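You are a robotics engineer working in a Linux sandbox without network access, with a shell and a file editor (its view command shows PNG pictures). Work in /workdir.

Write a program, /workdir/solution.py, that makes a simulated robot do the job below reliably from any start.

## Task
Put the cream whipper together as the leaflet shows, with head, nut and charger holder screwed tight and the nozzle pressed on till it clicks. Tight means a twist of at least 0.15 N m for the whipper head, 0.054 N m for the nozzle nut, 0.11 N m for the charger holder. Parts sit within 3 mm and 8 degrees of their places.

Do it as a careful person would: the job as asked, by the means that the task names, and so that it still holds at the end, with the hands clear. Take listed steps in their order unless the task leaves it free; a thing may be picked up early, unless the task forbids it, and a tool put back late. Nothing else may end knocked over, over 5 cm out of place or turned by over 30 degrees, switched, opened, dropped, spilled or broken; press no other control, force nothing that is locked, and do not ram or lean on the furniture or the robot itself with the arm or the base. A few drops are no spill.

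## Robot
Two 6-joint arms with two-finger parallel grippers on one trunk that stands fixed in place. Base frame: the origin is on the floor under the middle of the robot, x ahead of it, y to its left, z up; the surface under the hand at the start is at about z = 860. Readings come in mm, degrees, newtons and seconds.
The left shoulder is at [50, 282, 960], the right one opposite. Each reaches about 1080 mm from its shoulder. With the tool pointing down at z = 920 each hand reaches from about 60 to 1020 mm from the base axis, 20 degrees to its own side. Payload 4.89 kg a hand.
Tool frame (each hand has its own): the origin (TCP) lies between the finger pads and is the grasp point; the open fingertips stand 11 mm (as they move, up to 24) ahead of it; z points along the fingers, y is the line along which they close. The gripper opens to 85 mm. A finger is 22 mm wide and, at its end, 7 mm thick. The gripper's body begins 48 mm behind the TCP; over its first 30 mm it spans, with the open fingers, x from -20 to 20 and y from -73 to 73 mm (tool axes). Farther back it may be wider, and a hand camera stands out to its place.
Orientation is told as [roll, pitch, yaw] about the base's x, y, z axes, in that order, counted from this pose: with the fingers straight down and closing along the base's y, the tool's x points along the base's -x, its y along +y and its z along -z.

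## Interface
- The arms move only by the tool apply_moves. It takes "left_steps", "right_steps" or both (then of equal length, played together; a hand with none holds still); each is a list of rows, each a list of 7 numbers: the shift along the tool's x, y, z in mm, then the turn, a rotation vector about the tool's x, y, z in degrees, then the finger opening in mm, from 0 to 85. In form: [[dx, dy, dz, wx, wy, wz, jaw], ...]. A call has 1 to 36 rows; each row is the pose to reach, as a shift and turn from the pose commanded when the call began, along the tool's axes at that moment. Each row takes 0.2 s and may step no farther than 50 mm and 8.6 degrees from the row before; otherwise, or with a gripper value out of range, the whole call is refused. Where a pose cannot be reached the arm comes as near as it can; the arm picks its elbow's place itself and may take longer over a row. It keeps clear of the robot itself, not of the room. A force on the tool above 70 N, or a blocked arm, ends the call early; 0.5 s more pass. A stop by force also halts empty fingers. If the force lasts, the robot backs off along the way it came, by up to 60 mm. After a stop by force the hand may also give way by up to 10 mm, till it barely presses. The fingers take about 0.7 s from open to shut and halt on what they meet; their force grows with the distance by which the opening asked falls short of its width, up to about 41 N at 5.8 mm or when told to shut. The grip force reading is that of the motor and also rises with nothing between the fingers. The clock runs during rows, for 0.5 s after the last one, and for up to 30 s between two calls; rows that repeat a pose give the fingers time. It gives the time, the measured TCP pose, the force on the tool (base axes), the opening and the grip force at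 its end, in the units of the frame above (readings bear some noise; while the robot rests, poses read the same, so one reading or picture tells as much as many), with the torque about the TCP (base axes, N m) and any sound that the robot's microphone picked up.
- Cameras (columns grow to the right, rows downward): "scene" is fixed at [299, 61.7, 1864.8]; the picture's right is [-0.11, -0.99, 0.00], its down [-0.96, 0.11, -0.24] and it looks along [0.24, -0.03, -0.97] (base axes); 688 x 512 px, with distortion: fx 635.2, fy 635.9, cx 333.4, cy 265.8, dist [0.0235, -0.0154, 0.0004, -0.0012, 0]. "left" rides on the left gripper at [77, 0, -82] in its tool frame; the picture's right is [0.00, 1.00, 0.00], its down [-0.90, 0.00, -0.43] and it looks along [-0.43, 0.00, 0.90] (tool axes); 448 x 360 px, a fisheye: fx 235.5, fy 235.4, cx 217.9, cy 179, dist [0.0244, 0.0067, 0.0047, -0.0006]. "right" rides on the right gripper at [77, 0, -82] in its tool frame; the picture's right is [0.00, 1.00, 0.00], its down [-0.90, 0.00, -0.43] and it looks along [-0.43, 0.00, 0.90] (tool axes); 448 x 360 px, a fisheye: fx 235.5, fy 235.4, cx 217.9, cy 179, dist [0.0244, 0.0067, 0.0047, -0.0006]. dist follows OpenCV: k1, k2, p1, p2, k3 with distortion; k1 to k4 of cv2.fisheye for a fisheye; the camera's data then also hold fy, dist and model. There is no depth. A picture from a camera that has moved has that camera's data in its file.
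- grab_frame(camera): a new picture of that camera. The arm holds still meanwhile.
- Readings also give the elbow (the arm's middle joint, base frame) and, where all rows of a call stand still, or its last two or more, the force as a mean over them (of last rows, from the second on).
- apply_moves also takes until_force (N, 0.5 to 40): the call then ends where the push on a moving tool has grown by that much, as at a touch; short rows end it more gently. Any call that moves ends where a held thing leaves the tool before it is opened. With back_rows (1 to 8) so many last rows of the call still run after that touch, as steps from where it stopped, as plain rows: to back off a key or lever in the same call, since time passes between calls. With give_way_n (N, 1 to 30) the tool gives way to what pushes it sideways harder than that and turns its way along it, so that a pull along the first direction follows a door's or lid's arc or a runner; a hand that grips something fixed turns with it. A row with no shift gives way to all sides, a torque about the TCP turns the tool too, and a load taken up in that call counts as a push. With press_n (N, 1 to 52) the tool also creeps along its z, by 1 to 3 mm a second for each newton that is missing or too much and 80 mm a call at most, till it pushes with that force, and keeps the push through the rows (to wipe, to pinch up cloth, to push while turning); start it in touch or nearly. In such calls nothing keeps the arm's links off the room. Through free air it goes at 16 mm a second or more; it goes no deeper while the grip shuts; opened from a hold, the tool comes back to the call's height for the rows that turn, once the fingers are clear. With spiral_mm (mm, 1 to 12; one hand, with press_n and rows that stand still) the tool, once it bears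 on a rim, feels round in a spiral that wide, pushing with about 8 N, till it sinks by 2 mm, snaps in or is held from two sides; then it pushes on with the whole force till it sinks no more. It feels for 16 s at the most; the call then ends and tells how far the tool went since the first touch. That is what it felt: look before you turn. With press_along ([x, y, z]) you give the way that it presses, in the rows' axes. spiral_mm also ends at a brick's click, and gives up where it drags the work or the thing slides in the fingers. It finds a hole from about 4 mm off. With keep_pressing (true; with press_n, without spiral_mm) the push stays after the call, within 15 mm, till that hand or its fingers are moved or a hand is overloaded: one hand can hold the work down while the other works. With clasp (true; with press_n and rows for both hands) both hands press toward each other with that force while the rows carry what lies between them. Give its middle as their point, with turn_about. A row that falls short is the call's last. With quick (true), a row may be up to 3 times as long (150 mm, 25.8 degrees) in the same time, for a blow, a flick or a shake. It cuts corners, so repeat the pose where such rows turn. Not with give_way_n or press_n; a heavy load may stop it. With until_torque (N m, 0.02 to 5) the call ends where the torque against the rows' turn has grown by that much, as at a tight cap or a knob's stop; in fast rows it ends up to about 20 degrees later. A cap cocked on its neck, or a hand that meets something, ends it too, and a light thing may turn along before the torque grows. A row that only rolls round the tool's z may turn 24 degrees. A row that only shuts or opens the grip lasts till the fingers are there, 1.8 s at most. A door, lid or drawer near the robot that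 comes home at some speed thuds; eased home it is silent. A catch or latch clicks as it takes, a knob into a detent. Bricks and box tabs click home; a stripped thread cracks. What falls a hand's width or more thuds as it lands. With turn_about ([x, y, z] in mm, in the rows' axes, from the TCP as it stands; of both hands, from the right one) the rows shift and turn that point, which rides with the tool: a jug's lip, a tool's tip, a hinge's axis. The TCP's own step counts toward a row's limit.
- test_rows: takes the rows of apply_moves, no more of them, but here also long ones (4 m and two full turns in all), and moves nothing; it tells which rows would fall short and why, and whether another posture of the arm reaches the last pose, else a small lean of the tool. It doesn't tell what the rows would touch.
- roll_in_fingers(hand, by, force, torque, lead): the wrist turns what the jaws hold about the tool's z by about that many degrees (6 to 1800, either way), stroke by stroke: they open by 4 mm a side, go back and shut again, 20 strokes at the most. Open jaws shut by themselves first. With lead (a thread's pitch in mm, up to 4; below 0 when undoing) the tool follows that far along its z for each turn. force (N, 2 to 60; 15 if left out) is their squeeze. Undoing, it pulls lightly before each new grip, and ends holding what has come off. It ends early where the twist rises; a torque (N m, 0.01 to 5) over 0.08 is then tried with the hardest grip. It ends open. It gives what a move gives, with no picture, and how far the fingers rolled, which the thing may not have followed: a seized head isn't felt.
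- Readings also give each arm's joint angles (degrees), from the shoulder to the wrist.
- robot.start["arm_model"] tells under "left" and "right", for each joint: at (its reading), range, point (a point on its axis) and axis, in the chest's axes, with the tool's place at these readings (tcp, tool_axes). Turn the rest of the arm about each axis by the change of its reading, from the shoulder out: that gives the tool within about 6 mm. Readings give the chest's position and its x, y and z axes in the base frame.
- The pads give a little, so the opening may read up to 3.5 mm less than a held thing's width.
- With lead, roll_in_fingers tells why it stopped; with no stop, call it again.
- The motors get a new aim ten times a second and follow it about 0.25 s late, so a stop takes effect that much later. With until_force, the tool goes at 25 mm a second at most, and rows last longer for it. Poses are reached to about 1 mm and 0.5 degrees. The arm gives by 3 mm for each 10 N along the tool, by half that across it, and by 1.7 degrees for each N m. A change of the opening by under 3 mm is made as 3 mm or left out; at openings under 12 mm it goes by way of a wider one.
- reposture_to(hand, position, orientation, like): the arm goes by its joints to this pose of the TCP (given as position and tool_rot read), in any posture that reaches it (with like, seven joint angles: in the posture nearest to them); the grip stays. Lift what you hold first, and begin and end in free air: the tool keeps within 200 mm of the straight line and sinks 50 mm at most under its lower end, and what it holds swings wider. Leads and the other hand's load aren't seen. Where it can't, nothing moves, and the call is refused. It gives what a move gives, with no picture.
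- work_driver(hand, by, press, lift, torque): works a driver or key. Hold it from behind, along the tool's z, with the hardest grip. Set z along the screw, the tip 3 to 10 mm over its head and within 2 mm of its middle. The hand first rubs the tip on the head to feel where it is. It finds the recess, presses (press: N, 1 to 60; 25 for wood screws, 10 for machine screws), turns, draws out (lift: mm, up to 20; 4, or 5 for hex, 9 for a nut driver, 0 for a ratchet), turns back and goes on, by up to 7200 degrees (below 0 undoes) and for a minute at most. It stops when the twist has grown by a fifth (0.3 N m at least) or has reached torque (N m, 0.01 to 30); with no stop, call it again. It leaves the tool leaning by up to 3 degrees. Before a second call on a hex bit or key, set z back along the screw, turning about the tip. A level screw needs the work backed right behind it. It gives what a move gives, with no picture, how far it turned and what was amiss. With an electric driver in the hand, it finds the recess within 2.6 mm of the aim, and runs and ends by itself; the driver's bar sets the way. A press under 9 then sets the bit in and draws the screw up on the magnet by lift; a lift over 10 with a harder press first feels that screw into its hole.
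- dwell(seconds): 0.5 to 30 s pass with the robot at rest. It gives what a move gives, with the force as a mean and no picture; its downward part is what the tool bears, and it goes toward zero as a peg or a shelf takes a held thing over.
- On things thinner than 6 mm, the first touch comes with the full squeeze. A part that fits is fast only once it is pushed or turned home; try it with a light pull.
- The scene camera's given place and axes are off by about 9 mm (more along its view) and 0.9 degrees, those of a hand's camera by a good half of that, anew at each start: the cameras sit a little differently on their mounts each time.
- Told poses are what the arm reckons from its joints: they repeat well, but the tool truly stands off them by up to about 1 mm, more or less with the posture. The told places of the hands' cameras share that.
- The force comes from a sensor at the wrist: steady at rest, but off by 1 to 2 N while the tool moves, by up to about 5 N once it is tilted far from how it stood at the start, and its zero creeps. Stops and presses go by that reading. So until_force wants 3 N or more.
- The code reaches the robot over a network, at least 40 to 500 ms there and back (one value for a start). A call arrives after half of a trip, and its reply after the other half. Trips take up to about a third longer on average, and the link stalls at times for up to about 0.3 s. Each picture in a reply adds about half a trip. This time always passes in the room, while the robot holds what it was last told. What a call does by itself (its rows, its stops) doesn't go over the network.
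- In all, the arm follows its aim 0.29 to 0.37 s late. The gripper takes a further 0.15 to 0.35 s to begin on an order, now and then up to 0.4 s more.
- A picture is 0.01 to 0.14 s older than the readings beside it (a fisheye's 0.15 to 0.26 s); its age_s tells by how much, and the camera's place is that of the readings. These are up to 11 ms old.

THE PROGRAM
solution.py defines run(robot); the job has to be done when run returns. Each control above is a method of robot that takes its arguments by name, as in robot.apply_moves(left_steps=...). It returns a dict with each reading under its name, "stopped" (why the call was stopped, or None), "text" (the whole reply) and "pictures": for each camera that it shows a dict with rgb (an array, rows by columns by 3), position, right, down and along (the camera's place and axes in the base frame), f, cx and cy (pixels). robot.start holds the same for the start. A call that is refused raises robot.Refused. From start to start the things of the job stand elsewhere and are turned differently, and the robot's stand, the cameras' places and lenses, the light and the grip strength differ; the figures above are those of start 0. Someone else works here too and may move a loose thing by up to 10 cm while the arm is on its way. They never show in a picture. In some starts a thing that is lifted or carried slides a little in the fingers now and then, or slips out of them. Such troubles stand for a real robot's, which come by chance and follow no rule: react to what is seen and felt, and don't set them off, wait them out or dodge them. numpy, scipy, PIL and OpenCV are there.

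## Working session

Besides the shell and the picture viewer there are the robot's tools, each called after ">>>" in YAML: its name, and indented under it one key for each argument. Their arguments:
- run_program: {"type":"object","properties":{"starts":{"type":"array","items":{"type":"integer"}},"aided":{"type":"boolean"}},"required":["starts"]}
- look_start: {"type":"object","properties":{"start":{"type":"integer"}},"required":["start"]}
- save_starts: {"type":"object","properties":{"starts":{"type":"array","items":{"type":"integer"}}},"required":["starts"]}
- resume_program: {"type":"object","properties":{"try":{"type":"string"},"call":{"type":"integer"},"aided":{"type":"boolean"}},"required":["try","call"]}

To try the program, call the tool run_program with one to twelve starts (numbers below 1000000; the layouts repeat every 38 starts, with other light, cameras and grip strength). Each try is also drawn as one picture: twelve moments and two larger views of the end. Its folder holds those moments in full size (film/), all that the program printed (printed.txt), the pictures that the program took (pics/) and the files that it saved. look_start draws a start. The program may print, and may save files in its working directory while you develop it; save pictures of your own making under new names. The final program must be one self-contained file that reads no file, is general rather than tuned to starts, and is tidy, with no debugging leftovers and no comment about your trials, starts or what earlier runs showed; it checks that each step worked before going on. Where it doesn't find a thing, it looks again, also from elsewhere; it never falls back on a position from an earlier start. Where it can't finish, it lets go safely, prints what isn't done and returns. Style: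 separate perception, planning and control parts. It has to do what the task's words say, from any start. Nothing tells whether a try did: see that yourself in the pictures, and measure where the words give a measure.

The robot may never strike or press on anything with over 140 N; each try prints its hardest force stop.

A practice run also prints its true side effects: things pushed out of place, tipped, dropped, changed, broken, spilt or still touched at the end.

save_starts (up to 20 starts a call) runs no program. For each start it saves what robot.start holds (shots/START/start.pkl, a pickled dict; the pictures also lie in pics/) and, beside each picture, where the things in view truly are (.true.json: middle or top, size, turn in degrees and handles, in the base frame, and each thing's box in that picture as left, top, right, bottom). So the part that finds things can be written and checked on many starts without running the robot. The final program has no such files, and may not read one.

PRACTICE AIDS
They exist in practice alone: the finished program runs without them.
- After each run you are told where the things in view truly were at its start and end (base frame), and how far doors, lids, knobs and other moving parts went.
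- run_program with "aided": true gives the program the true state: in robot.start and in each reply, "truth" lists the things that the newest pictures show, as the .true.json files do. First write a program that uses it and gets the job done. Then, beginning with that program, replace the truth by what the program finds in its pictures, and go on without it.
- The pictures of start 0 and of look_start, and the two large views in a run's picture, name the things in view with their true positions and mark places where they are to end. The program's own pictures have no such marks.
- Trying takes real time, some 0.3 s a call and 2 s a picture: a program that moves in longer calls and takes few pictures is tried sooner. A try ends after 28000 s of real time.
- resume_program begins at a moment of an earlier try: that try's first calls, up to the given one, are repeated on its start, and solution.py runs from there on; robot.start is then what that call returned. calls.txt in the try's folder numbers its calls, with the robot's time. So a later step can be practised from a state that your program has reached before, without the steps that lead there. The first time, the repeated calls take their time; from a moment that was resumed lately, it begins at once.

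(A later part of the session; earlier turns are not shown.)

```bash
cd /workdir && cat src/e_plan.py
```

```text
CAMERA_AT = np.array([77.0, 0.0, -82.0])
LINK_RADIUS = 62.0
ENOUGH_ROOM = 12.0
PICK_LEAN = 30.0
LAST_STROKE = 50.0
LYING_STATIONS = {"tube": (3,), "nut": (1.5, -2), "nozzle": (1.5, 5, -4), "charger": (24, 32, 40),
                  "holder": (20, 32, 42, 4)}

# A way to take a part; a transfer also has the tool pose in which the part is set down again.
Plan = namedtuple("Plan", "merit arm grasp release", defaults=[None])


def hand_boxes(opening):
    """Lowest and highest corners, in the tool's frame, of boxes round the gripper and its camera."""
    half, tip, wide = opening / 2, fingertip(opening), 63 + 0.14 * opening
    finger = [[(-11, half, tip - 38), (11, half + 7.5, tip)], [(-14, half, tip - 45), (14, half + 19, tip - 28)]]
    knuckle = [[(-21, half / 2, -50), (21, min(73, half + 42), tip - 45)]]
    body = [[(-22, -wide, -95), (22, wide, -49)], [(-40, -22, -160), (40, 22, -76)],
            [(-31, -35, -160), (31, 35, -76)], [CAMERA_AT - (55, 24, 45), CAMERA_AT + (25, 24, 22)]]
    boxes = [np.multiply(pair, [1, side, 1]) for pair in (finger, knuckle) for side in (1, -1)] + [body]
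    return np.sort(np.concatenate(boxes), axis=1)


def corners_of(boxes):
    return np.array([corner for box in boxes for corner in itertools.product(*box.T)])


def spine(arm, angles):
    """Points along the middle of the arm, from the elbow to the gripper."""
    tool, joints, _ = arm.kinematics.forward(angles)
    chain = [joints[2], joints[3], joints[4], joints[5] - tool.axis * 100, joints[5] - tool.axis * 30]
    return np.vstack([np.linspace(a, b, int(np.linalg.norm(b - a) / 50) + 2) for a, b in zip(chain, chain[1:])])


def arm_skin(arm, tool, opening):
    """Points on the arm and its hand in a tool pose."""
    hand = [list(itertools.product(*(np.linspace(low, high, int((high - low) / 10) + 2) for low, high in box.T)))
            for box in hand_boxes(opening)]
    ball = LINK_RADIUS * unit(list(itertools.product((-1, -0.3, 0.3, 1), repeat=3)))
    return np.vstack([tool.to_world(np.vstack(hand)), *(spine(arm, arm.kinematics.solve(tool))[:, None] + ball)])


def clearance(arm, tool, opening, obstacles, load=None):
    """The least gap between the arm, with what it holds, and the obstacles; very low if out of reach."""
    angles = arm.kinematics.solve(tool)
    if angles is None:
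        return -1000.0
    boxes = hand_boxes(opening)
    gaps = [tool.to_world(corners_of(boxes[4:]))[:, 2].min() - BOARD_TOP]
    if load is not None:
        boxes = np.concatenate([boxes, [[load.skin.min(axis=0), load.skin.max(axis=0)]]])
    near = tool.to_local(obstacles)
    near = near[(np.abs(near - [0, 0, -40]) < 170).all(axis=1)]
    if len(near):
        gaps.append(np.maximum(boxes[:, None, 0] - near, near - boxes[:, None, 1]).max(axis=2).min())
    links = spine(arm, angles)
    gaps += [cdist(links, obstacles[::3]).min() - LINK_RADIUS, links[:, 2].min() - LINK_RADIUS - BOARD_TOP]
    return float(min(gaps))


def way_up(tool):
    """The steepest direction in which the open fingers slide off a part."""
    closing = tool.R[:, 1]
    return unit(Z - closing * closing[2])


def access(arm, tool, opening, obstacles):
    """The least gap in a tool pose and on the way up from it, as far as it matters."""
    room = ENOUGH_ROOM
    for rise in (0, 25, 55, 90):
        room = min(room, clearance(arm, tool.shifted(way_up(tool) * rise), opening, obstacles))
        if room < -8:
            break
    return room


def ease_of(arm, tool, wound=False):
    """A small bonus for poses on the arm's own side, with the wrist mid-range or wound back for screwing."""
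    angles = arm.kinematics.solve(tool)
    if angles is None:
        return 0.0
    return arm.side * tool.p[1] / 150 - ((arm.stroke(angles) - (320 if wound else 169)) / 150) ** 2


def headroom(arm, scene, opening):
    """The nearest tool pose straight above in which the jaws can go to an opening without meeting anything."""
    obstacles, widths = scene.obstacles(), np.linspace(arm.opening, opening, 5)
    poses = (arm.aim.shifted(way_up(arm.aim) * rise) for rise in range(0, 121, 12))
    return next((pose for pose in poses if all(clearance(arm, pose, w, obstacles) > 5 for w in widths)), arm.aim)


def route(arm, scene, goal):
    """Waypoints to a goal: up, across above everything in the way, and down."""
    start, obstacles, load = arm.aim, scene.obstacles(), arm.load
    far = flat_distance(start.p, goal.p) > 110
    above, room = (17, 3) if not far else (85, 20) if load is None else (17, 10)
    hanging = np.vstack([corners_of(hand_boxes(arm.opening))] + ([] if load is None else [load.skin]))

    def raised(pose, z):
        heights = np.arange(max(z, pose.p[2]), pose.p[2] - 1e-6, -10)
        return next((pose.at_height(h) for h in heights if arm.reaches(pose.at_height(h))), pose)

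    def clear(pose):
        return (pose.to_world(hanging)[:, 2].min() > BOARD_TOP + above
                and clearance(arm, pose, arm.opening, obstacles, load) > room)

    lowest = min(start.p[2], goal.p[2]) if far else max(start.p[2], goal.p[2])
    for z in np.arange(lowest, 1270, 12):
        up, over = raised(start, z), raised(goal, z)
        angles = arm.kinematics.solve(up)
        path = arm.kinematics.path(up, arm.angles if angles is None else angles, over, 25, 15)
        if path and all(clear(pose) for pose in path[:-1]):
            return [pose for pose, end in ((up, start), (over, goal)) if pose.p[2] > end.p[2] + 0.5] + [goal]
    raise Setback(f"the {arm.name} arm finds no free way")


def plan_ascent(arm, scene, goal):
    """A low tool pose beside the whipper from which the held part is raised to the goal, or None.

    It lies well inside the board, so that a part that slips out has a short fall and stays in reach.
    """
    obstacles, bottle = scene.obstacles(), scene.parts["bottle"].pose.p
    held, there = arm.load.carried_by(arm.aim).middle, arm.load.carried_by(goal)
    spots = [bottle + radius * heading(angle) for radius in (70, 90, 108, 135) for angle in range(0, 360, 20)]
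    spots.sort(key=lambda p: flat_distance(p, bottle) + flat_distance(p, held) / 2 + 2 * max(0, 95 - scene.leeway(p)))
    poses = (goal.shifted(spot + Z * height - [*there.middle[:2], there.bottom])
             for spot in spots[:40] for height in (25, 55))
    free = (pose for pose in poses if all(clearance(arm, pose.at_height(z), arm.opening, obstacles, arm.load) > 12
                                          for z in np.linspace(pose.p[2], goal.p[2], 7)))
    for pose in itertools.islice(free, 5):
        with contextlib.suppress(Setback):
            if max(way.p[2] for way in route(arm, scene, pose)) < pose.p[2] + 70:
                return pose
    return None


def viewpoints(arm, scene, thing, count):
    """Tool poses that show a thing close up from different sides, past whatever the hand holds."""
    obstacles, face = scene.obstacles(), thing.pose.to_world(thing.shape.face)
    if thing.shape.name in scene.fitted:
        others, top = [], max(thing.top, scene.top - 25)
    else:
        others, top = scene.others(thing.shape.name), thing.top
    hang, back = (0, 0) if arm.load is None else (arm.load.top - 12, 45)
    best = (0, [])
    for rise in (35, 55, 80, 110, 145, 185):
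        good = []
        for yaw in range(0, 360, 30):
            tool = tool_pose([*thing.middle[:2], top + hang + rise], yaw).shifted(heading(yaw) * back)
            hidden = np.any([other.hides(face, tool.to_world(CAMERA_AT)) for other in others], axis=0)
            if hidden.mean() < 0.2 and clearance(arm, tool, arm.opening, obstacles, arm.load) > 10:
                good.append((arm.kinematics.solve(tool)[5], tool))
        for choice in itertools.combinations(sorted(good, key=lambda entry: entry[0]), count):
            rolls = np.array([roll for roll, _ in choice])
            spread = min(np.diff(rolls).min(), 360 - np.ptp(rolls), 118) - np.abs(rolls).max() / 30
            best = max(best, (spread, choice), key=lambda entry: entry[0])
        if best[0] > 80:
            break
    if not best[1]:
        raise Setback(f"the {arm.name} camera gets no view of the {thing.shape.name}")
    choice = sorted(best[1], key=lambda entry: entry[0], reverse=bool(arm.angles[5] > 0))
    return [tool for _, tool in choice]


def standing_grasp(thing, yaw, lean=0.0, height=None):
    grip, tool = GRIPS[thing.shape.name], tool_pose([0, 0, 0], yaw, lean)
    tips = thing.pose.p + Z * (grip.height if height is None else height)
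    return tool.shifted(tips - tool.axis * fingertip(grip.width) + tool.R[:, 1] * grip.off_centre)


def lying_grasp(thing, station, lean, roll, facing=-1):
    """Jaws across a lying part, their leading corner that far from its foot, rolled about its axis."""
    axis, grip = thing.pose.axis, GRIPS[thing.shape.name]
    tool = tool_pose([0, 0, 0], bearing(facing * axis), lean + facing * thing.shape.recline)
    tool = tool.turned(axis * roll, np.zeros(3))
    tips = tool.to_world([(x, y * (grip.opening / 2 + 7), fingertip(grip.width)) for x in (-11, 11) for y in (-1, 1)])
    on_axis, up = thing.pose.p + axis * (station - (tips @ axis).min()), np.cross(facing * axis, tool.R[:, 1])
    lowest = max(thing.bottom + 1.3, thing.middle[2] - 9)
    return tool.shifted(on_axis + up * (lowest - on_axis[2] - tips[:, 2].min()) / up[2])


def with_lever(thing, obstacles):
    """The obstacles, and what stands out from the part itself."""
    outside = np.hypot(*thing.shape.skin[:, :2].T) > thing.shape.radius + 1
    return np.vstack([obstacles, thing.skin[outside]])


def plan_pick(arms, scene, name):
    """The best way to take a standing part such that the same arm can also fit it."""
    thing, plans = scene.parts[name], []
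    obstacles, above = with_lever(thing, scene.obstacles(name)), scene.home(name).shifted(Z * (SEATS[name].entry + 20))
    for arm in arms:
        if not any(arm.reaches(standing_grasp(above, yaw)) for yaw in (0, 90)):
            continue
        for lean in (0, 15, -15, 28, -28) if name == "charger" else (0,):
            for yaw in range(0, 360, 10):
                grasp = standing_grasp(thing, yaw, lean)
                room = access(arm, grasp, GRIPS[name].opening, obstacles)
                ease = ease_of(arm, grasp, name in THREADS) + arm.side * above.pose.p[1] / 150
                plans.append(Plan(room + ease - abs(lean) / 5, arm, grasp))
            if max(plan.merit for plan in plans) > 8:
                break
    return best_plan(plans, name)


def best_plan(plans, name, least=-8):
    plan = max(plans, key=lambda plan: plan.merit, default=None)
    if plan is None or plan.merit < least:
        raise Setback(f"no hand gets at the {name}")
    return plan


def free_spots(scene, name, near):
    """Places on the board with room all round, the handiest first."""
    grid = level_grid(scene.board, (90, 360), 30).reshape(-1, 3)
    room = cdist(grid[:, :2], np.vstack([thing.skin for thing in scene.others(name)])[::3, :2]).min(axis=1)
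    from_whipper = np.linalg.norm(grid - scene.parts["bottle"].pose.p, axis=1)
    cost = (np.linalg.norm(grid - near, axis=1) / 2 + np.abs(from_whipper - 190) + 4 * np.maximum(0, 85 - room)
            + 2 * np.maximum(0, np.abs(scene.board.to_local(grid)[:, 0] + 15) - 45))
    return [grid[i] for i in np.argsort(cost) if room[i] > 45][:20]


def plan_set_down(arm, scene, load, near):
    """A tool pose that stands the held part on a free spot, or None."""
    name, obstacles = load.shape.name, scene.obstacles(load.shape.name)
    for spot in free_spots(scene, name, near):
        poses = [upright(spot, yaw) @ load.pose.inverse() for yaw in range(0, 360, 15)]
        poses = [pose for pose in poses if arm.reaches(pose.shifted(Z * 150)) and arm.reaches(pose)]
        for pose in sorted(poses, key=lambda pose: -arm.kinematics.slack(pose))[:6]:
            if access(arm, pose, GRIPS[name].opening, obstacles) > 8:
                return pose
    return None


def plan_erect(arms, scene, thing):
    """A way to take a lying part with a leaning hand and stand it up, or None.

    The charger hardly stands on its neck, so it goes straight to its seat instead.
    """
    name, obstacles = thing.shape.name, scene.obstacles(thing.shape.name)
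    plans = []
    for arm, (rank, station), roll in itertools.product(arms, enumerate(LYING_STATIONS[name]), (0, 10, -10)):
        if 0 < station < 35 and not (roll and name == "nut"):
            grasp = lying_grasp(thing, station, PICK_LEAN, roll)
            room = access(arm, grasp, GRIPS[name].opening, obstacles)
            if room > 3:
                plans.append(Plan(room + ease_of(arm, grasp) - rank - abs(roll) / 2, arm, grasp))
    for plan in sorted(plans, key=lambda plan: -plan.merit)[:4]:
        load = thing.seen_from(plan.grasp)
        if name == "charger":
            if max((way.merit for way in insertions(plan.arm, scene, load)), default=0) > 4:
                return plan
        else:
            release = plan_set_down(plan.arm, scene, load, thing.middle)
            if release is not None:
                return plan._replace(release=release)
    return None


def plan_relay(arms, scene, thing):
    """A transfer that lays a badly placed part down where it can be stood up."""
    name, obstacles = thing.shape.name, scene.obstacles(thing.shape.name)
    plans = []
    for arm, (rank, station), facing, lean, roll in itertools.product(
            arms, enumerate(LYING_STATIONS[name]), (1, -1), (0, 20, -20), (0, 12, -12)):
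        grasp = lying_grasp(thing, station, lean, roll, facing)
        room = access(arm, grasp, GRIPS[name].opening, obstacles)
        plans.append(Plan(room + ease_of(arm, grasp) / 2 - rank / 2 - abs(roll) / 4 - abs(lean) / 15, arm, grasp))
    plan = best_plan(plans, name)
    for spot in free_spots(scene, name, thing.middle):
        for azimuth in scene.board.yaw + np.array([0, 45, -45, 90, -90, 135, -135, 180]):
            laid = [lying(thing.shape, spot, azimuth + error) for error in (0, 12, -12)]
            release = laid[0].pose @ along(thing.pose.p, thing.pose.axis).inverse() @ plan.grasp
            if (access(plan.arm, release, GRIPS[name].opening, obstacles) > 8
                    and all(plan_erect(arms, scene, outcome) for outcome in laid)):
                return plan._replace(release=release)
    raise Setback(f"there is no room to turn the {name}")


def at_the_edge(scene):
    """The lying parts that could roll off the board, the nearest to its edge first."""
    leeway = {name: scene.leeway(thing.middle) for name, thing in scene.parts.items() if not thing.standing}
    return [name for name in sorted(leeway, key=leeway.get) if -3 < leeway[name] < 14]


def plan_handling(arms, scene, name):
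    """The next thing to do with a loose part so that it ends standing in a hand."""
    thing = scene.parts[name]
    if thing.standing:
        return plan_pick(arms, scene, name)
    return plan_erect(arms, scene, thing) or plan_relay(arms, scene, thing)


def insertions(arm, scene, load):
    """The ways to hold a part on its seat: best with the wrist wound back if it is to be screwed."""
    name = load.shape.name
    obstacles, home, plans = scene.obstacles(name), scene.home(name).pose, []
    for yaw in range(0, 360, 5 if name in THREADS else 15):
        tool = upright(home.p, yaw) @ load.pose.inverse()
        if arm.reaches(tool.shifted(Z * (SEATS[name].entry + 20))) and arm.reaches(tool):
            angles = arm.kinematics.solve(tool)
            if name in THREADS:
                merit = arm.stroke(angles)
            else:
                merit = access(arm, tool, GRIPS[name].opening, obstacles) - abs(angles[5] - arm.angles[5]) / 150
            plans.append(Plan(merit, arm, tool))
    return plans


def plan_insertion(arm, scene):
    return best_plan(insertions(arm, scene, arm.load), arm.load.shape.name, least=-50).grasp


def plan_regrip(arm, scene, name, wanted=360.0, extra=()):
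    """A grasp on a part that sits on its seat, with as much of the wanted stroke left as can be."""
    thing, plans = scene.parts[name], []
    obstacles, height = np.vstack([with_lever(thing, scene.obstacles(name)), *extra]), GRIPS[name].height
    if name in THREADS:
        height = max(height, THREADS[name].lowest + scene.home(name).pose.p[2] - thing.pose.p[2])
    for yaw in range(0, 360, 6):
        grasp = standing_grasp(thing, yaw, height=height)
        angles = arm.kinematics.solve(grasp)
        if angles is not None and arm.stroke(angles) > min(wanted, 150):
            swept = [grasp] if wanted > 90 else [grasp @ Pose(R=turn(Z * wanted * k / 2)) for k in range(3)]
            room = min(clearance(arm, pose.shifted(Z * 4), GRIPS[name].opening, obstacles) for pose in swept)
            plans.append(Plan(min(room, 9) + min(arm.stroke(angles), wanted) / 60 - abs(angles[5]) / 500, arm, grasp))
    return best_plan(plans, name)


def plan_steadying(arms, scene, name):
    """A grasp on the bottle from the side that leaves the other hand room to tighten a part, or None."""
    bottle, plans = scene.parts["bottle"], []
    obstacles, loose = scene.obstacles("bottle"), scene.obstacles(*scene.fitted, name)
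    for arm, (lean, height), yaw in itertools.product(arms, ((58, 88), (66, 92), (60, 70)), range(0, 360, 12)):
        grasp = tool_pose(bottle.pose.p + Z * height, yaw, lean) @ Pose(-Z * 7)
        if arm.reaches(grasp):
            before = grasp.shifted(-heading(yaw) * 62)
            room = min(clearance(arm, grasp, 85, obstacles) + 4, access(arm, before, 85, obstacles),
                       clearance(arm, grasp.shifted(-heading(yaw) * 30), 85, obstacles))
            if room > 7:
                spare = min(25, *(clearance(arm, pose, 85, loose) for pose in (grasp, before)))
                slack = min(arm.kinematics.slack(grasp), 40)
                plans.append(Plan(room + spare / 3 + slack / 8 - 3 * arm.side * heading(yaw)[1], arm, grasp, before))
    for plan in sorted(plans, key=lambda plan: -plan.merit)[:30]:
        other, skin = next(arm for arm in arms if arm is not plan.arm), arm_skin(plan.arm, plan.grasp, 62)
        with contextlib.suppress(Setback):
            regrip = plan_regrip(other, scene, name, LAST_STROKE, [skin])
            if regrip.merit > 1 and access(other, regrip.grasp, GRIPS[name].opening, skin) > 6:
                return plan
    return None


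def plan_fingering(arm, scene, name, tips, opening, turns=(0,)):
    """Upright tool poses with the fingertips at a point, turned against each other by the given angles."""
    obstacles, plans = scene.obstacles(name, "bottle", "tube"), []
    for yaw in range(0, 360, 15):
        poses = [tool_pose(tips + Z * fingertip(opening), yaw + angle) for angle in turns]
        plans.append(Plan(min(access(arm, pose, opening, obstacles) + ease_of(arm, pose) for pose in poses), arm, poses))
    return best_plan(plans, name).grasp
```

```bash
cd /workdir && cat src/a_shapes.py
```

```text
"""Puts the cream whipper together: tube, gasket, head, nut, nozzle, charger, holder.

Lengths are in mm, angles in degrees, forces in N, torques in N m.
"""
import contextlib
import itertools
from collections import namedtuple

import cv2
import numpy as np
from scipy.optimize import least_squares
from scipy.spatial.distance import cdist
from scipy.spatial.transform import Rotation


class Setback(Exception):
    """A step did not work out; it may be tried again."""


class Lost(Setback):
    """A thing is not where it was; the table has to be looked over again."""


# ======================================================================================
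# Geometry
# ======================================================================================

X, Y, Z = np.eye(3)
TOOL_DOWN = np.diag([-1.0, 1.0, -1.0])


def unit(v):
    v = np.asarray(v, float)
    return v / (np.linalg.norm(v, axis=-1, keepdims=True) + 1e-12)


def turn(vector):
    """Rotation matrix of a rotation vector in degrees."""
    return cv2.Rodrigues(np.radians(np.asarray(vector, float)))[0]


def turn_vector(matrix):
    return Rotation.from_matrix(matrix).as_rotvec(degrees=True)


def heading(angle):
    return np.array([np.cos(np.radians(angle)), np.sin(np.radians(angle)), 0.0])


def bearing(v):
    return float(np.degrees(np.arctan2(v[1], v[0])))


def wrap(angle, period=360.0):
    return (angle + period / 2) % period - period / 2


def flat_distance(a, b):
    return float(np.hypot(a[0] - b[0], a[1] - b[1]))


class Pose:
    """A rigid placement: position p and axes R (as columns)."""

    def __init__(self, p=(0, 0, 0), R=np.eye(3)):
        self.p, self.R = np.array(p, float), np.array(R, float)

    def __matmul__(self, other):
        return Pose(self.p + self.R @ other.p, self.R @ other.R)

    def inverse(self):
        return Pose(-self.R.T @ self.p, self.R.T)

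    def to_world(self, points):
        return np.asarray(points, float) @ self.R.T + self.p

    def to_local(self, points):
        return (np.asarray(points, float) - self.p) @ self.R

    def shifted(self, step):
        return Pose(self.p + step, self.R)

    def at_height(self, z):
        return Pose([self.p[0], self.p[1], z], self.R)

    def turned(self, vector, pivot):
        R = turn(vector)
        return Pose(pivot + R @ (self.p - pivot), R @ self.R)

    @property
    def axis(self):
        return self.R[:, 2]

    @property
    def yaw(self):
        return bearing(self.R[:, 0])


def upright(p, yaw=0.0):
    return Pose(p, turn(Z * yaw))


def along(p, axis):
    """Pose at p whose z is the given axis."""
    z = unit(axis)
    y = unit(np.cross(z, Z if abs(z[2]) < 0.9 else X))
    return Pose(p, np.column_stack([np.cross(y, z), y, z]))


def tool_pose(p, yaw=0.0, lean=0.0):
    """Fingers down, camera looking toward yaw; lean swings the fingers that way too."""
    return Pose(p, turn(Z * yaw) @ turn(-Y * lean) @ TOOL_DOWN)


# ======================================================================================
# The parts, as solids of revolution
# ======================================================================================

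class Lathe:
    """Outline (radius, height[, shows as a line]) run anticlockwise, spun about its z."""

    CELL, SKIN = 0.2, 2

    def __init__(self, outline, place=Pose()):
        self.outline, self.place = outline, place
        self.corners = np.array([c[:2] for c in outline], float)
        self.lined = np.array([len(c) > 2 for c in outline])
        self.sides = np.roll(self.corners, -1, axis=0) - self.corners
        self.normals = unit(self.sides[:, ::-1] * [1, -1])
        self.radius, self.top = self.corners.max(axis=0)
        mask = np.zeros((int(self.top / self.CELL) + 4, int(self.radius / self.CELL) + 4), np.uint8)
        cv2.fillPoly(mask, [np.round(self.corners / self.CELL + [0, 1]).astype(np.int32)], 1)
        self.solid = cv2.erode(mask, np.ones((2 * self.SKIN + 1,) * 2, np.uint8)) > 0

    def skin(self, gap=4.0):
        """Points spread over the surface."""
        rings = [corner + side * share for corner, side in zip(self.corners, self.sides)
                 for share in np.arange(0, 1, gap / (np.linalg.norm(side) + 1e-6))]
        return self.place.to_world([r * heading(angle) + Z * z for r, z in rings
                                    for angle in np.linspace(0, 360, int(2 * np.pi * r / gap) + 2)[1:]])

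    def blocks(self, points, eye):
        """Which of the points this solid hides from the eye (all in its own frame)."""
        middle = Z * self.top / 2
        reach = np.hypot(self.radius, self.top / 2)
        way = unit(eye - points)
        nearest = ((middle - points) * way).sum(axis=1)
        miss = np.linalg.norm(points + way * nearest[:, None] - middle, axis=1)
        near = (miss < reach) & (nearest > -reach)
        hidden = np.zeros(len(points), bool)
        if near.any():
            steps = np.maximum(nearest[near] - reach, 0.7)[:, None] + reach * 2 * np.linspace(0, 1, 48) ** 1.6
            q = points[near, None] + way[near, None] * steps[..., None]
            row = np.clip(q[..., 2] / self.CELL + 1.5, 0, self.solid.shape[0] - 1).astype(int)
            col = np.minimum(np.hypot(q[..., 0], q[..., 1]) / self.CELL + 0.5, self.solid.shape[1] - 1)
            hidden[near] = self.solid[row, col.astype(int)].any(axis=1)
        return hidden

    def edges(self, eye, gap):
        """Points and tangents of the contour and of the lined rims, as seen from the eye."""
        points, tangents = [], []
        off, toward = np.hypot(eye[0], eye[1]) + 1e-6, np.arctan2(eye[1], eye[0])
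        for i, (r, z) in enumerate(self.corners):
            if r <= 0:
                continue
            count = max(10, int(2 * np.pi * r / gap))
            a = toward + (np.arange(count) + 0.5) * 2 * np.pi / count
            sight = np.column_stack([off * np.cos(a - toward) - r, np.full(count, eye[2] - z)])
            before, after = sight @ self.normals[i - 1] > 0, sight @ self.normals[i] > 0
            a = a[(before | after) if self.lined[i] else (before != after)]
            points.append(np.column_stack([r * np.cos(a), r * np.sin(a), np.full(len(a), z)]))
            tangents.append(np.column_stack([-np.sin(a), np.cos(a), 0 * a]))
            dr, dz = self.sides[i]
            cosine = (r + dr / dz * (eye[2] - z)) / off if dz > 0.9 else 1.0
            if abs(cosine) < 1:
                count = max(1, int(round(np.hypot(dr, dz) / gap)))
                share = (np.arange(count)[:, None] + 0.5) / count
                for a in toward + np.arccos(cosine) * np.array([1, -1]):
                    out = np.array([np.cos(a), np.sin(a), 0.0])
                    points.append(out * r + Z * z + share * (out * dr + Z * dz))
                    tangents.append(np.tile(unit(out * dr + Z * dz), (count, 1)))
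        return np.vstack(points), np.vstack(tangents)


class Shape:
    """A part: lathes in one frame, with its foot at the origin and z up as it is fitted.

    Its face (colour, inner and outer radius, lowest and highest z) is where its colour shows;
    recline is the slope of its axis when it lies.
    """

    def __init__(self, name, face, lathes, lines=(), recline=0.0):
        self.name, self.lathes, self.lines, self.recline = name, lathes, lines, recline
        self.radius, self.height = lathes[0].radius, lathes[0].top
        self.skin = np.vstack([lathe.skin() for lathe in lathes])
        self.colour, inner, outer, low, high = face
        k = np.arange(40) + 0.5
        r = np.sqrt(inner ** 2 + (outer ** 2 - inner ** 2) * k / 40)
        self.face = np.column_stack([r * np.cos(2.4 * k), r * np.sin(2.4 * k), low + (high - low) * (0.755 * k % 1)])

    def hides(self, points, eye):
        hidden = np.zeros(len(points), bool)
        for lathe in self.lathes:
            hidden |= lathe.blocks(lathe.place.to_local(points), lathe.place.to_local(eye))
        return hidden

    def edges(self, eye, gap):
        found = [(lathe.place, *lathe.edges(lathe.place.to_local(eye), gap)) for lathe in self.lathes]
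        for start, end in self.lines:
            steps = np.arange(2 * gap, np.linalg.norm(end - start), 4 * gap)
            found.append((along(start, end - start), np.outer(steps, Z), np.tile(Z, (len(steps), 1))))
        points = np.vstack([place.to_world(p) for place, p, _ in found])
        tangents = np.vstack([t @ place.R.T for place, _, t in found])
        seen = ~self.hides(points, eye)
        return points[seen], tangents[seen]


def rod(start, end, radius):
    span = np.subtract(end, start)
    length = np.linalg.norm(span)
    return Lathe([(0, 0), (radius, 0), (radius, length), (0, length)], along(start, span))


LINE = True
HEAD_DECK = 30.0
INLET = np.array([14.0, 0.0, HEAD_DECK])
STEM = np.array([-16.0, 0.0, HEAD_DECK])
LEVER = [(0, 14.2, 29.2), (0, 20.2, 39.5), (0, 33.4, 38.7), (0, 42.4, 13.4)]

BOTTLE = Shape("bottle", ("black", 0, 14, 135, 135), [Lathe(
    [(0, 0), (31, 0), (31, 107), (21, 120), (21.9, 122), (21.9, 135, LINE), (15.8, 135, LINE), (15.8, 3), (0, 3)])])
MOUTH = Shape("mouth", ("black", 0, 14, 0, 0), [Lathe([(15.8, 0), (21.9, 0), (21.9, 0.2), (15.8, 0.2)])])
TUBE = Shape("tube", ("white", 15, 20, 44, 44), [Lathe(
    [(11.3, 0, LINE), (14.2, 0), (14.2, 42.3), (21.6, 42.3), (21.6, 43.5, LINE), (14.2, 43.5), (14.2, 52, LINE),
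     (11.3, 52, LINE)])], recline=9.9)
GASKET = Shape("gasket", ("red", 17.5, 20.5, 3, 3), [Lathe([(15.9, 0), (21.8, 0), (21.8, 3.9), (15.9, 3.9)])])
HEAD = Shape("head", ("steel", 0, 26, HEAD_DECK, HEAD_DECK), [
    Lathe([(24, 0), (28.8, 0), (28.8, 28.6), (27.9, 30.2, LINE), (0, 30.2), (0, 22), (24, 22)]),
    Lathe([(5.9, 0), (10.4, 0), (10.4, 10.4, LINE), (5.9, 10.4, LINE)], Pose(INLET)),
    Lathe([(0, 0), (3.3, 0), (3.3, 12.4), (0, 12.4)], Pose(STEM)),
    *[rod(a, b, 3.1) for a, b in zip(LEVER, LEVER[1:])]])
NUT = Shape("nut", ("steel", 0, 6, 2, 15), [Lathe(
    [(4.2, 0, LINE), (9.2, 0, LINE), (9.2, 15.5, LINE), (3.4, 15.5), (3.4, 24.5, LINE), (0, 24.5), (0, 13), (4.2, 13)])])
NOZZLE = Shape("nozzle", ("white", 0, 6, 2, 29), [Lathe(
    [(4.8, 0, LINE), (8, 0), (8, 11.2, LINE), (8.6, 13.2), (8.6, 24), (7.2, 29.4), (3.8, 37.5), (0, 37.5), (0, 12),
     (4.8, 12)])])
CHARGER = Shape("charger", ("gold", 0, 7, 20, 58), [Lathe(
    [(0, 0), (3.9, 0), (3.9, 11), (8.7, 20.5), (8.7, 55.5), (7.5, 60.7), (4.4, 63.8), (0, 65.3)])])
HOLDER = Shape("holder", ("black", 0, 12, 3, 71), [Lathe(
    [(10.6, 0, LINE), (14.1, 0, LINE), (14.1, 28), (14.7, 29), (14.7, 66.6, LINE), (10, 73.8, LINE), (0, 73.8),
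     (0, 70), (10.6, 70)])])

PARTS = {shape.name: shape for shape in (BOTTLE, HEAD, TUBE, GASKET, HOLDER, CHARGER, NOZZLE, NUT)}
ROLLING = ("nut", "nozzle", "holder", "charger", "tube")

# Where a part belongs: its foot in the frame of another part; and how far above that it first
# bears on the other, lands when it misses the hole, and begins to overlap with anything.
Seat = namedtuple("Seat", "base foot touch rim entry")
SEATS = {"tube": Seat("bottle", Z * 93, 0, 42, 42),
         "gasket": Seat("bottle", Z * 136.6, 0, 8.5, 9),
         "head": Seat("bottle", Z * 125, 7.5, 15.5, 20),
         "nut": Seat("head", STEM, 8, 11, 12.4),
         "nozzle": Seat("head", STEM + Z * 16, 7.3, 9, 9),
         "charger": Seat("head", INLET, 0, 10.4, 10.4),
         "holder": Seat("head", INLET, 5.7, 10.4, 65.3)}
COVERED_BY = {"head": ("tube", "gasket"), "nozzle": ("nut",), "holder": ("charger",)}

# How a standing part is taken: the fingertips' height over its foot, the width in the jaws,
# their opening before and after, and how far off its axis they close.
Grip = namedtuple("Grip", "height width opening off_centre", defaults=[0])
GRIPS = {"tube": Grip(44.6, 28.3, 52),
         "gasket": Grip(0.7, 9.4, 20, 16.8),
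         "head": Grip(8, 58, 72),
         "nut": Grip(5.5, 18.3, 29),
         "nozzle": Grip(10, 16.3, 29),
         "charger": Grip(34, 17.7, 29),
         "holder": Grip(55, 28, 40)}

# How a part is screwed: pitch; the push while it runs down; the twist that tells it is snug,
# the twist aimed at and the least that will do; the fingertips' least height over its seat;
# and the lift that clears its neighbours when the hand turns back.
Thread = namedtuple("Thread", "pitch press snug tight enough lowest lift")
THREADS = {"head": Thread(3, 12, 0.11, 0.33, 0.22, 8, 42),
           "nut": Thread(1, 5, 0.07, 0.115, 0.08, 11.5, 6),
           "holder": Thread(2, 10, 0.11, 0.19, 0.145, 57, 3)}

TABLE_TOP, BOARD_TOP = 860.0, 872.0
BOARD_HALF = np.array([135.0, 440.0])
BOARD_CORNERS = np.array([[1, 1, 0], [-1, 1, 0], [-1, -1, 0], [1, -1, 0]]) * [*BOARD_HALF, 0]
POST_AT, RING_AT = np.array([-50.0, 220.0, 0.0]), np.array([38.0, -130.0, 0.0])
POST = Shape("post", ("wood", 0, 18, 18, 18), [Lathe([(0, 0), (19, 0), (19, 18), (0, 18)])])
RING = Shape("ring", ("wood", 5, 12, 12, 12), [Lathe([(4.5, 0), (13, 0), (13, 12, LINE), (4.5, 12, LINE)])])
BOARD = Shape("board", ("wood", 0, 100, 0, 0), [Lathe(RING.lathes[0].outline, Pose(RING_AT))],
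              list(zip(BOARD_CORNERS, np.roll(BOARD_CORNERS, 1, axis=0))))


class Thing:
    """A part and where it is."""

    def __init__(self, shape, pose):
        self.shape, self.pose = shape, pose

    @property
    def middle(self):
        return self.pose.p + self.pose.axis * self.shape.height / 2

    @property
    def standing(self):
        return self.pose.axis[2] > 0.9

    def hides(self, points, eye):
        return self.shape.hides(self.pose.to_local(points), self.pose.to_local(eye))

    def shifted(self, step):
        return Thing(self.shape, self.pose.shifted(step))

    def seen_from(self, frame):
        return Thing(self.shape, frame.inverse() @ self.pose)

    def carried_by(self, frame):
        return Thing(self.shape, frame @ self.pose)

    @property
    def skin(self):
        return self.pose.to_world(self.shape.skin)

    @property
    def top(self):
        return self.skin[:, 2].max()

    @property
    def bottom(self):
        rise = self.pose.axis[2]
        return self.pose.p[2] + (self.shape.lathes[0].corners @ [-np.sqrt(max(0, 1 - rise ** 2)), rise]).min()


def lying(shape, p, azimuth):
    """A part on its side on the floor point p, with its top toward the azimuth."""
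    axis = unit(heading(azimuth) + Z * np.tan(np.radians(shape.recline)))
    thing = Thing(shape, along(-axis * shape.height / 2, axis))
    return thing.shifted(p - Z * thing.bottom)


def backdrop():
    """Points, in the board's frame, on the leaflet and on a fence before the other things on the table."""
    run, rise = np.arange(-500, 501, 12.0), np.arange(0, 265, 12.0)
    leaflet = [(138 + 0.7 * z, y, z) for y in run if abs(y) < 225 for z in rise]
    behind = [(150 + max(0, k - 84), y, min(k, 84)) for y in run if abs(y) > 210 for k in rise]
    beside = [(x, side * (480 + max(0, k - 84)), min(k, 84)) for x in run if abs(x) < 170 for k in rise[:14]
              for side in (1, -1)]
    return np.array(leaflet + behind + beside)


class Scene:
    """What is known of the table: the board, where each part is, and which parts are fitted."""

    def __init__(self, board):
        self.board, self.parts, self.fitted = board, {}, ["bottle"]
        trunk = [(120, y, z) for y in range(-480, 481, 20) for z in range(860, 1001, 20)]
        self.surroundings = np.vstack([board.to_world(backdrop()), trunk])
        self.steadying_arm = np.zeros((0, 3))

    @property
    def fixtures(self):
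        return [Thing(POST, self.board @ Pose(POST_AT)), Thing(RING, self.board @ Pose(RING_AT))]

    @property
    def landmark(self):
        """The part by which the whipper is best located at this stage."""
        return next(self.parts[name] for name in ("head", "gasket", "tube", "bottle") if name in self.fitted)

    @property
    def on_landmark(self):
        return [self.parts[name] for name in self.fitted[self.fitted.index(self.landmark.shape.name) + 1:]]

    @property
    def top(self):
        return max([BOARD_TOP + BOTTLE.height] + [thing.top for thing in self.parts.values()])

    def others(self, *names):
        return [thing for thing in [*self.parts.values(), *self.fixtures] if thing.shape.name not in names]

    def obstacles(self, *names):
        return np.vstack([self.surroundings, self.steadying_arm] + [thing.skin for thing in self.others(*names)])

    def leeway(self, p):
        """How far inside the board's edge a point is."""
        return (BOARD_HALF - np.abs(self.board.to_local(p)[:2])).min()

    def floors(self, p):
        """The heights at which a thing near this point may rest."""
        return [BOARD_TOP] * int(self.leeway(p) > -12) + [TABLE_TOP] * int(self.leeway(p) < 4)

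    def home(self, name):
        """A part as it stands when it is fitted."""
        return Thing(PARTS[name], self.parts[SEATS[name].base].pose @ Pose(SEATS[name].foot))

    def seat(self, name, gap=0.0):
        """Enters a part as being on the whipper, upright, that far above its seat."""
        home = self.home(name)
        self.parts[name] = Thing(home.shape, upright(home.pose.p + Z * gap, self.parts.get(name, home).pose.yaw))
        if name not in self.fitted:
            self.fitted.append(name)

    def remove(self, name):
        if name in self.fitted:
            self.fitted.remove(name)
        return self.parts.pop(name)

    def move_whipper(self, landmark):
        """Takes all fitted parts along to where the landmark is now seen."""
        old = self.landmark.pose
        motion = upright([*landmark.pose.p[:2], old.p[2]], landmark.pose.yaw) @ old.inverse()
        for name in self.fitted:
            self.parts[name] = self.parts[name].carried_by(motion)
```

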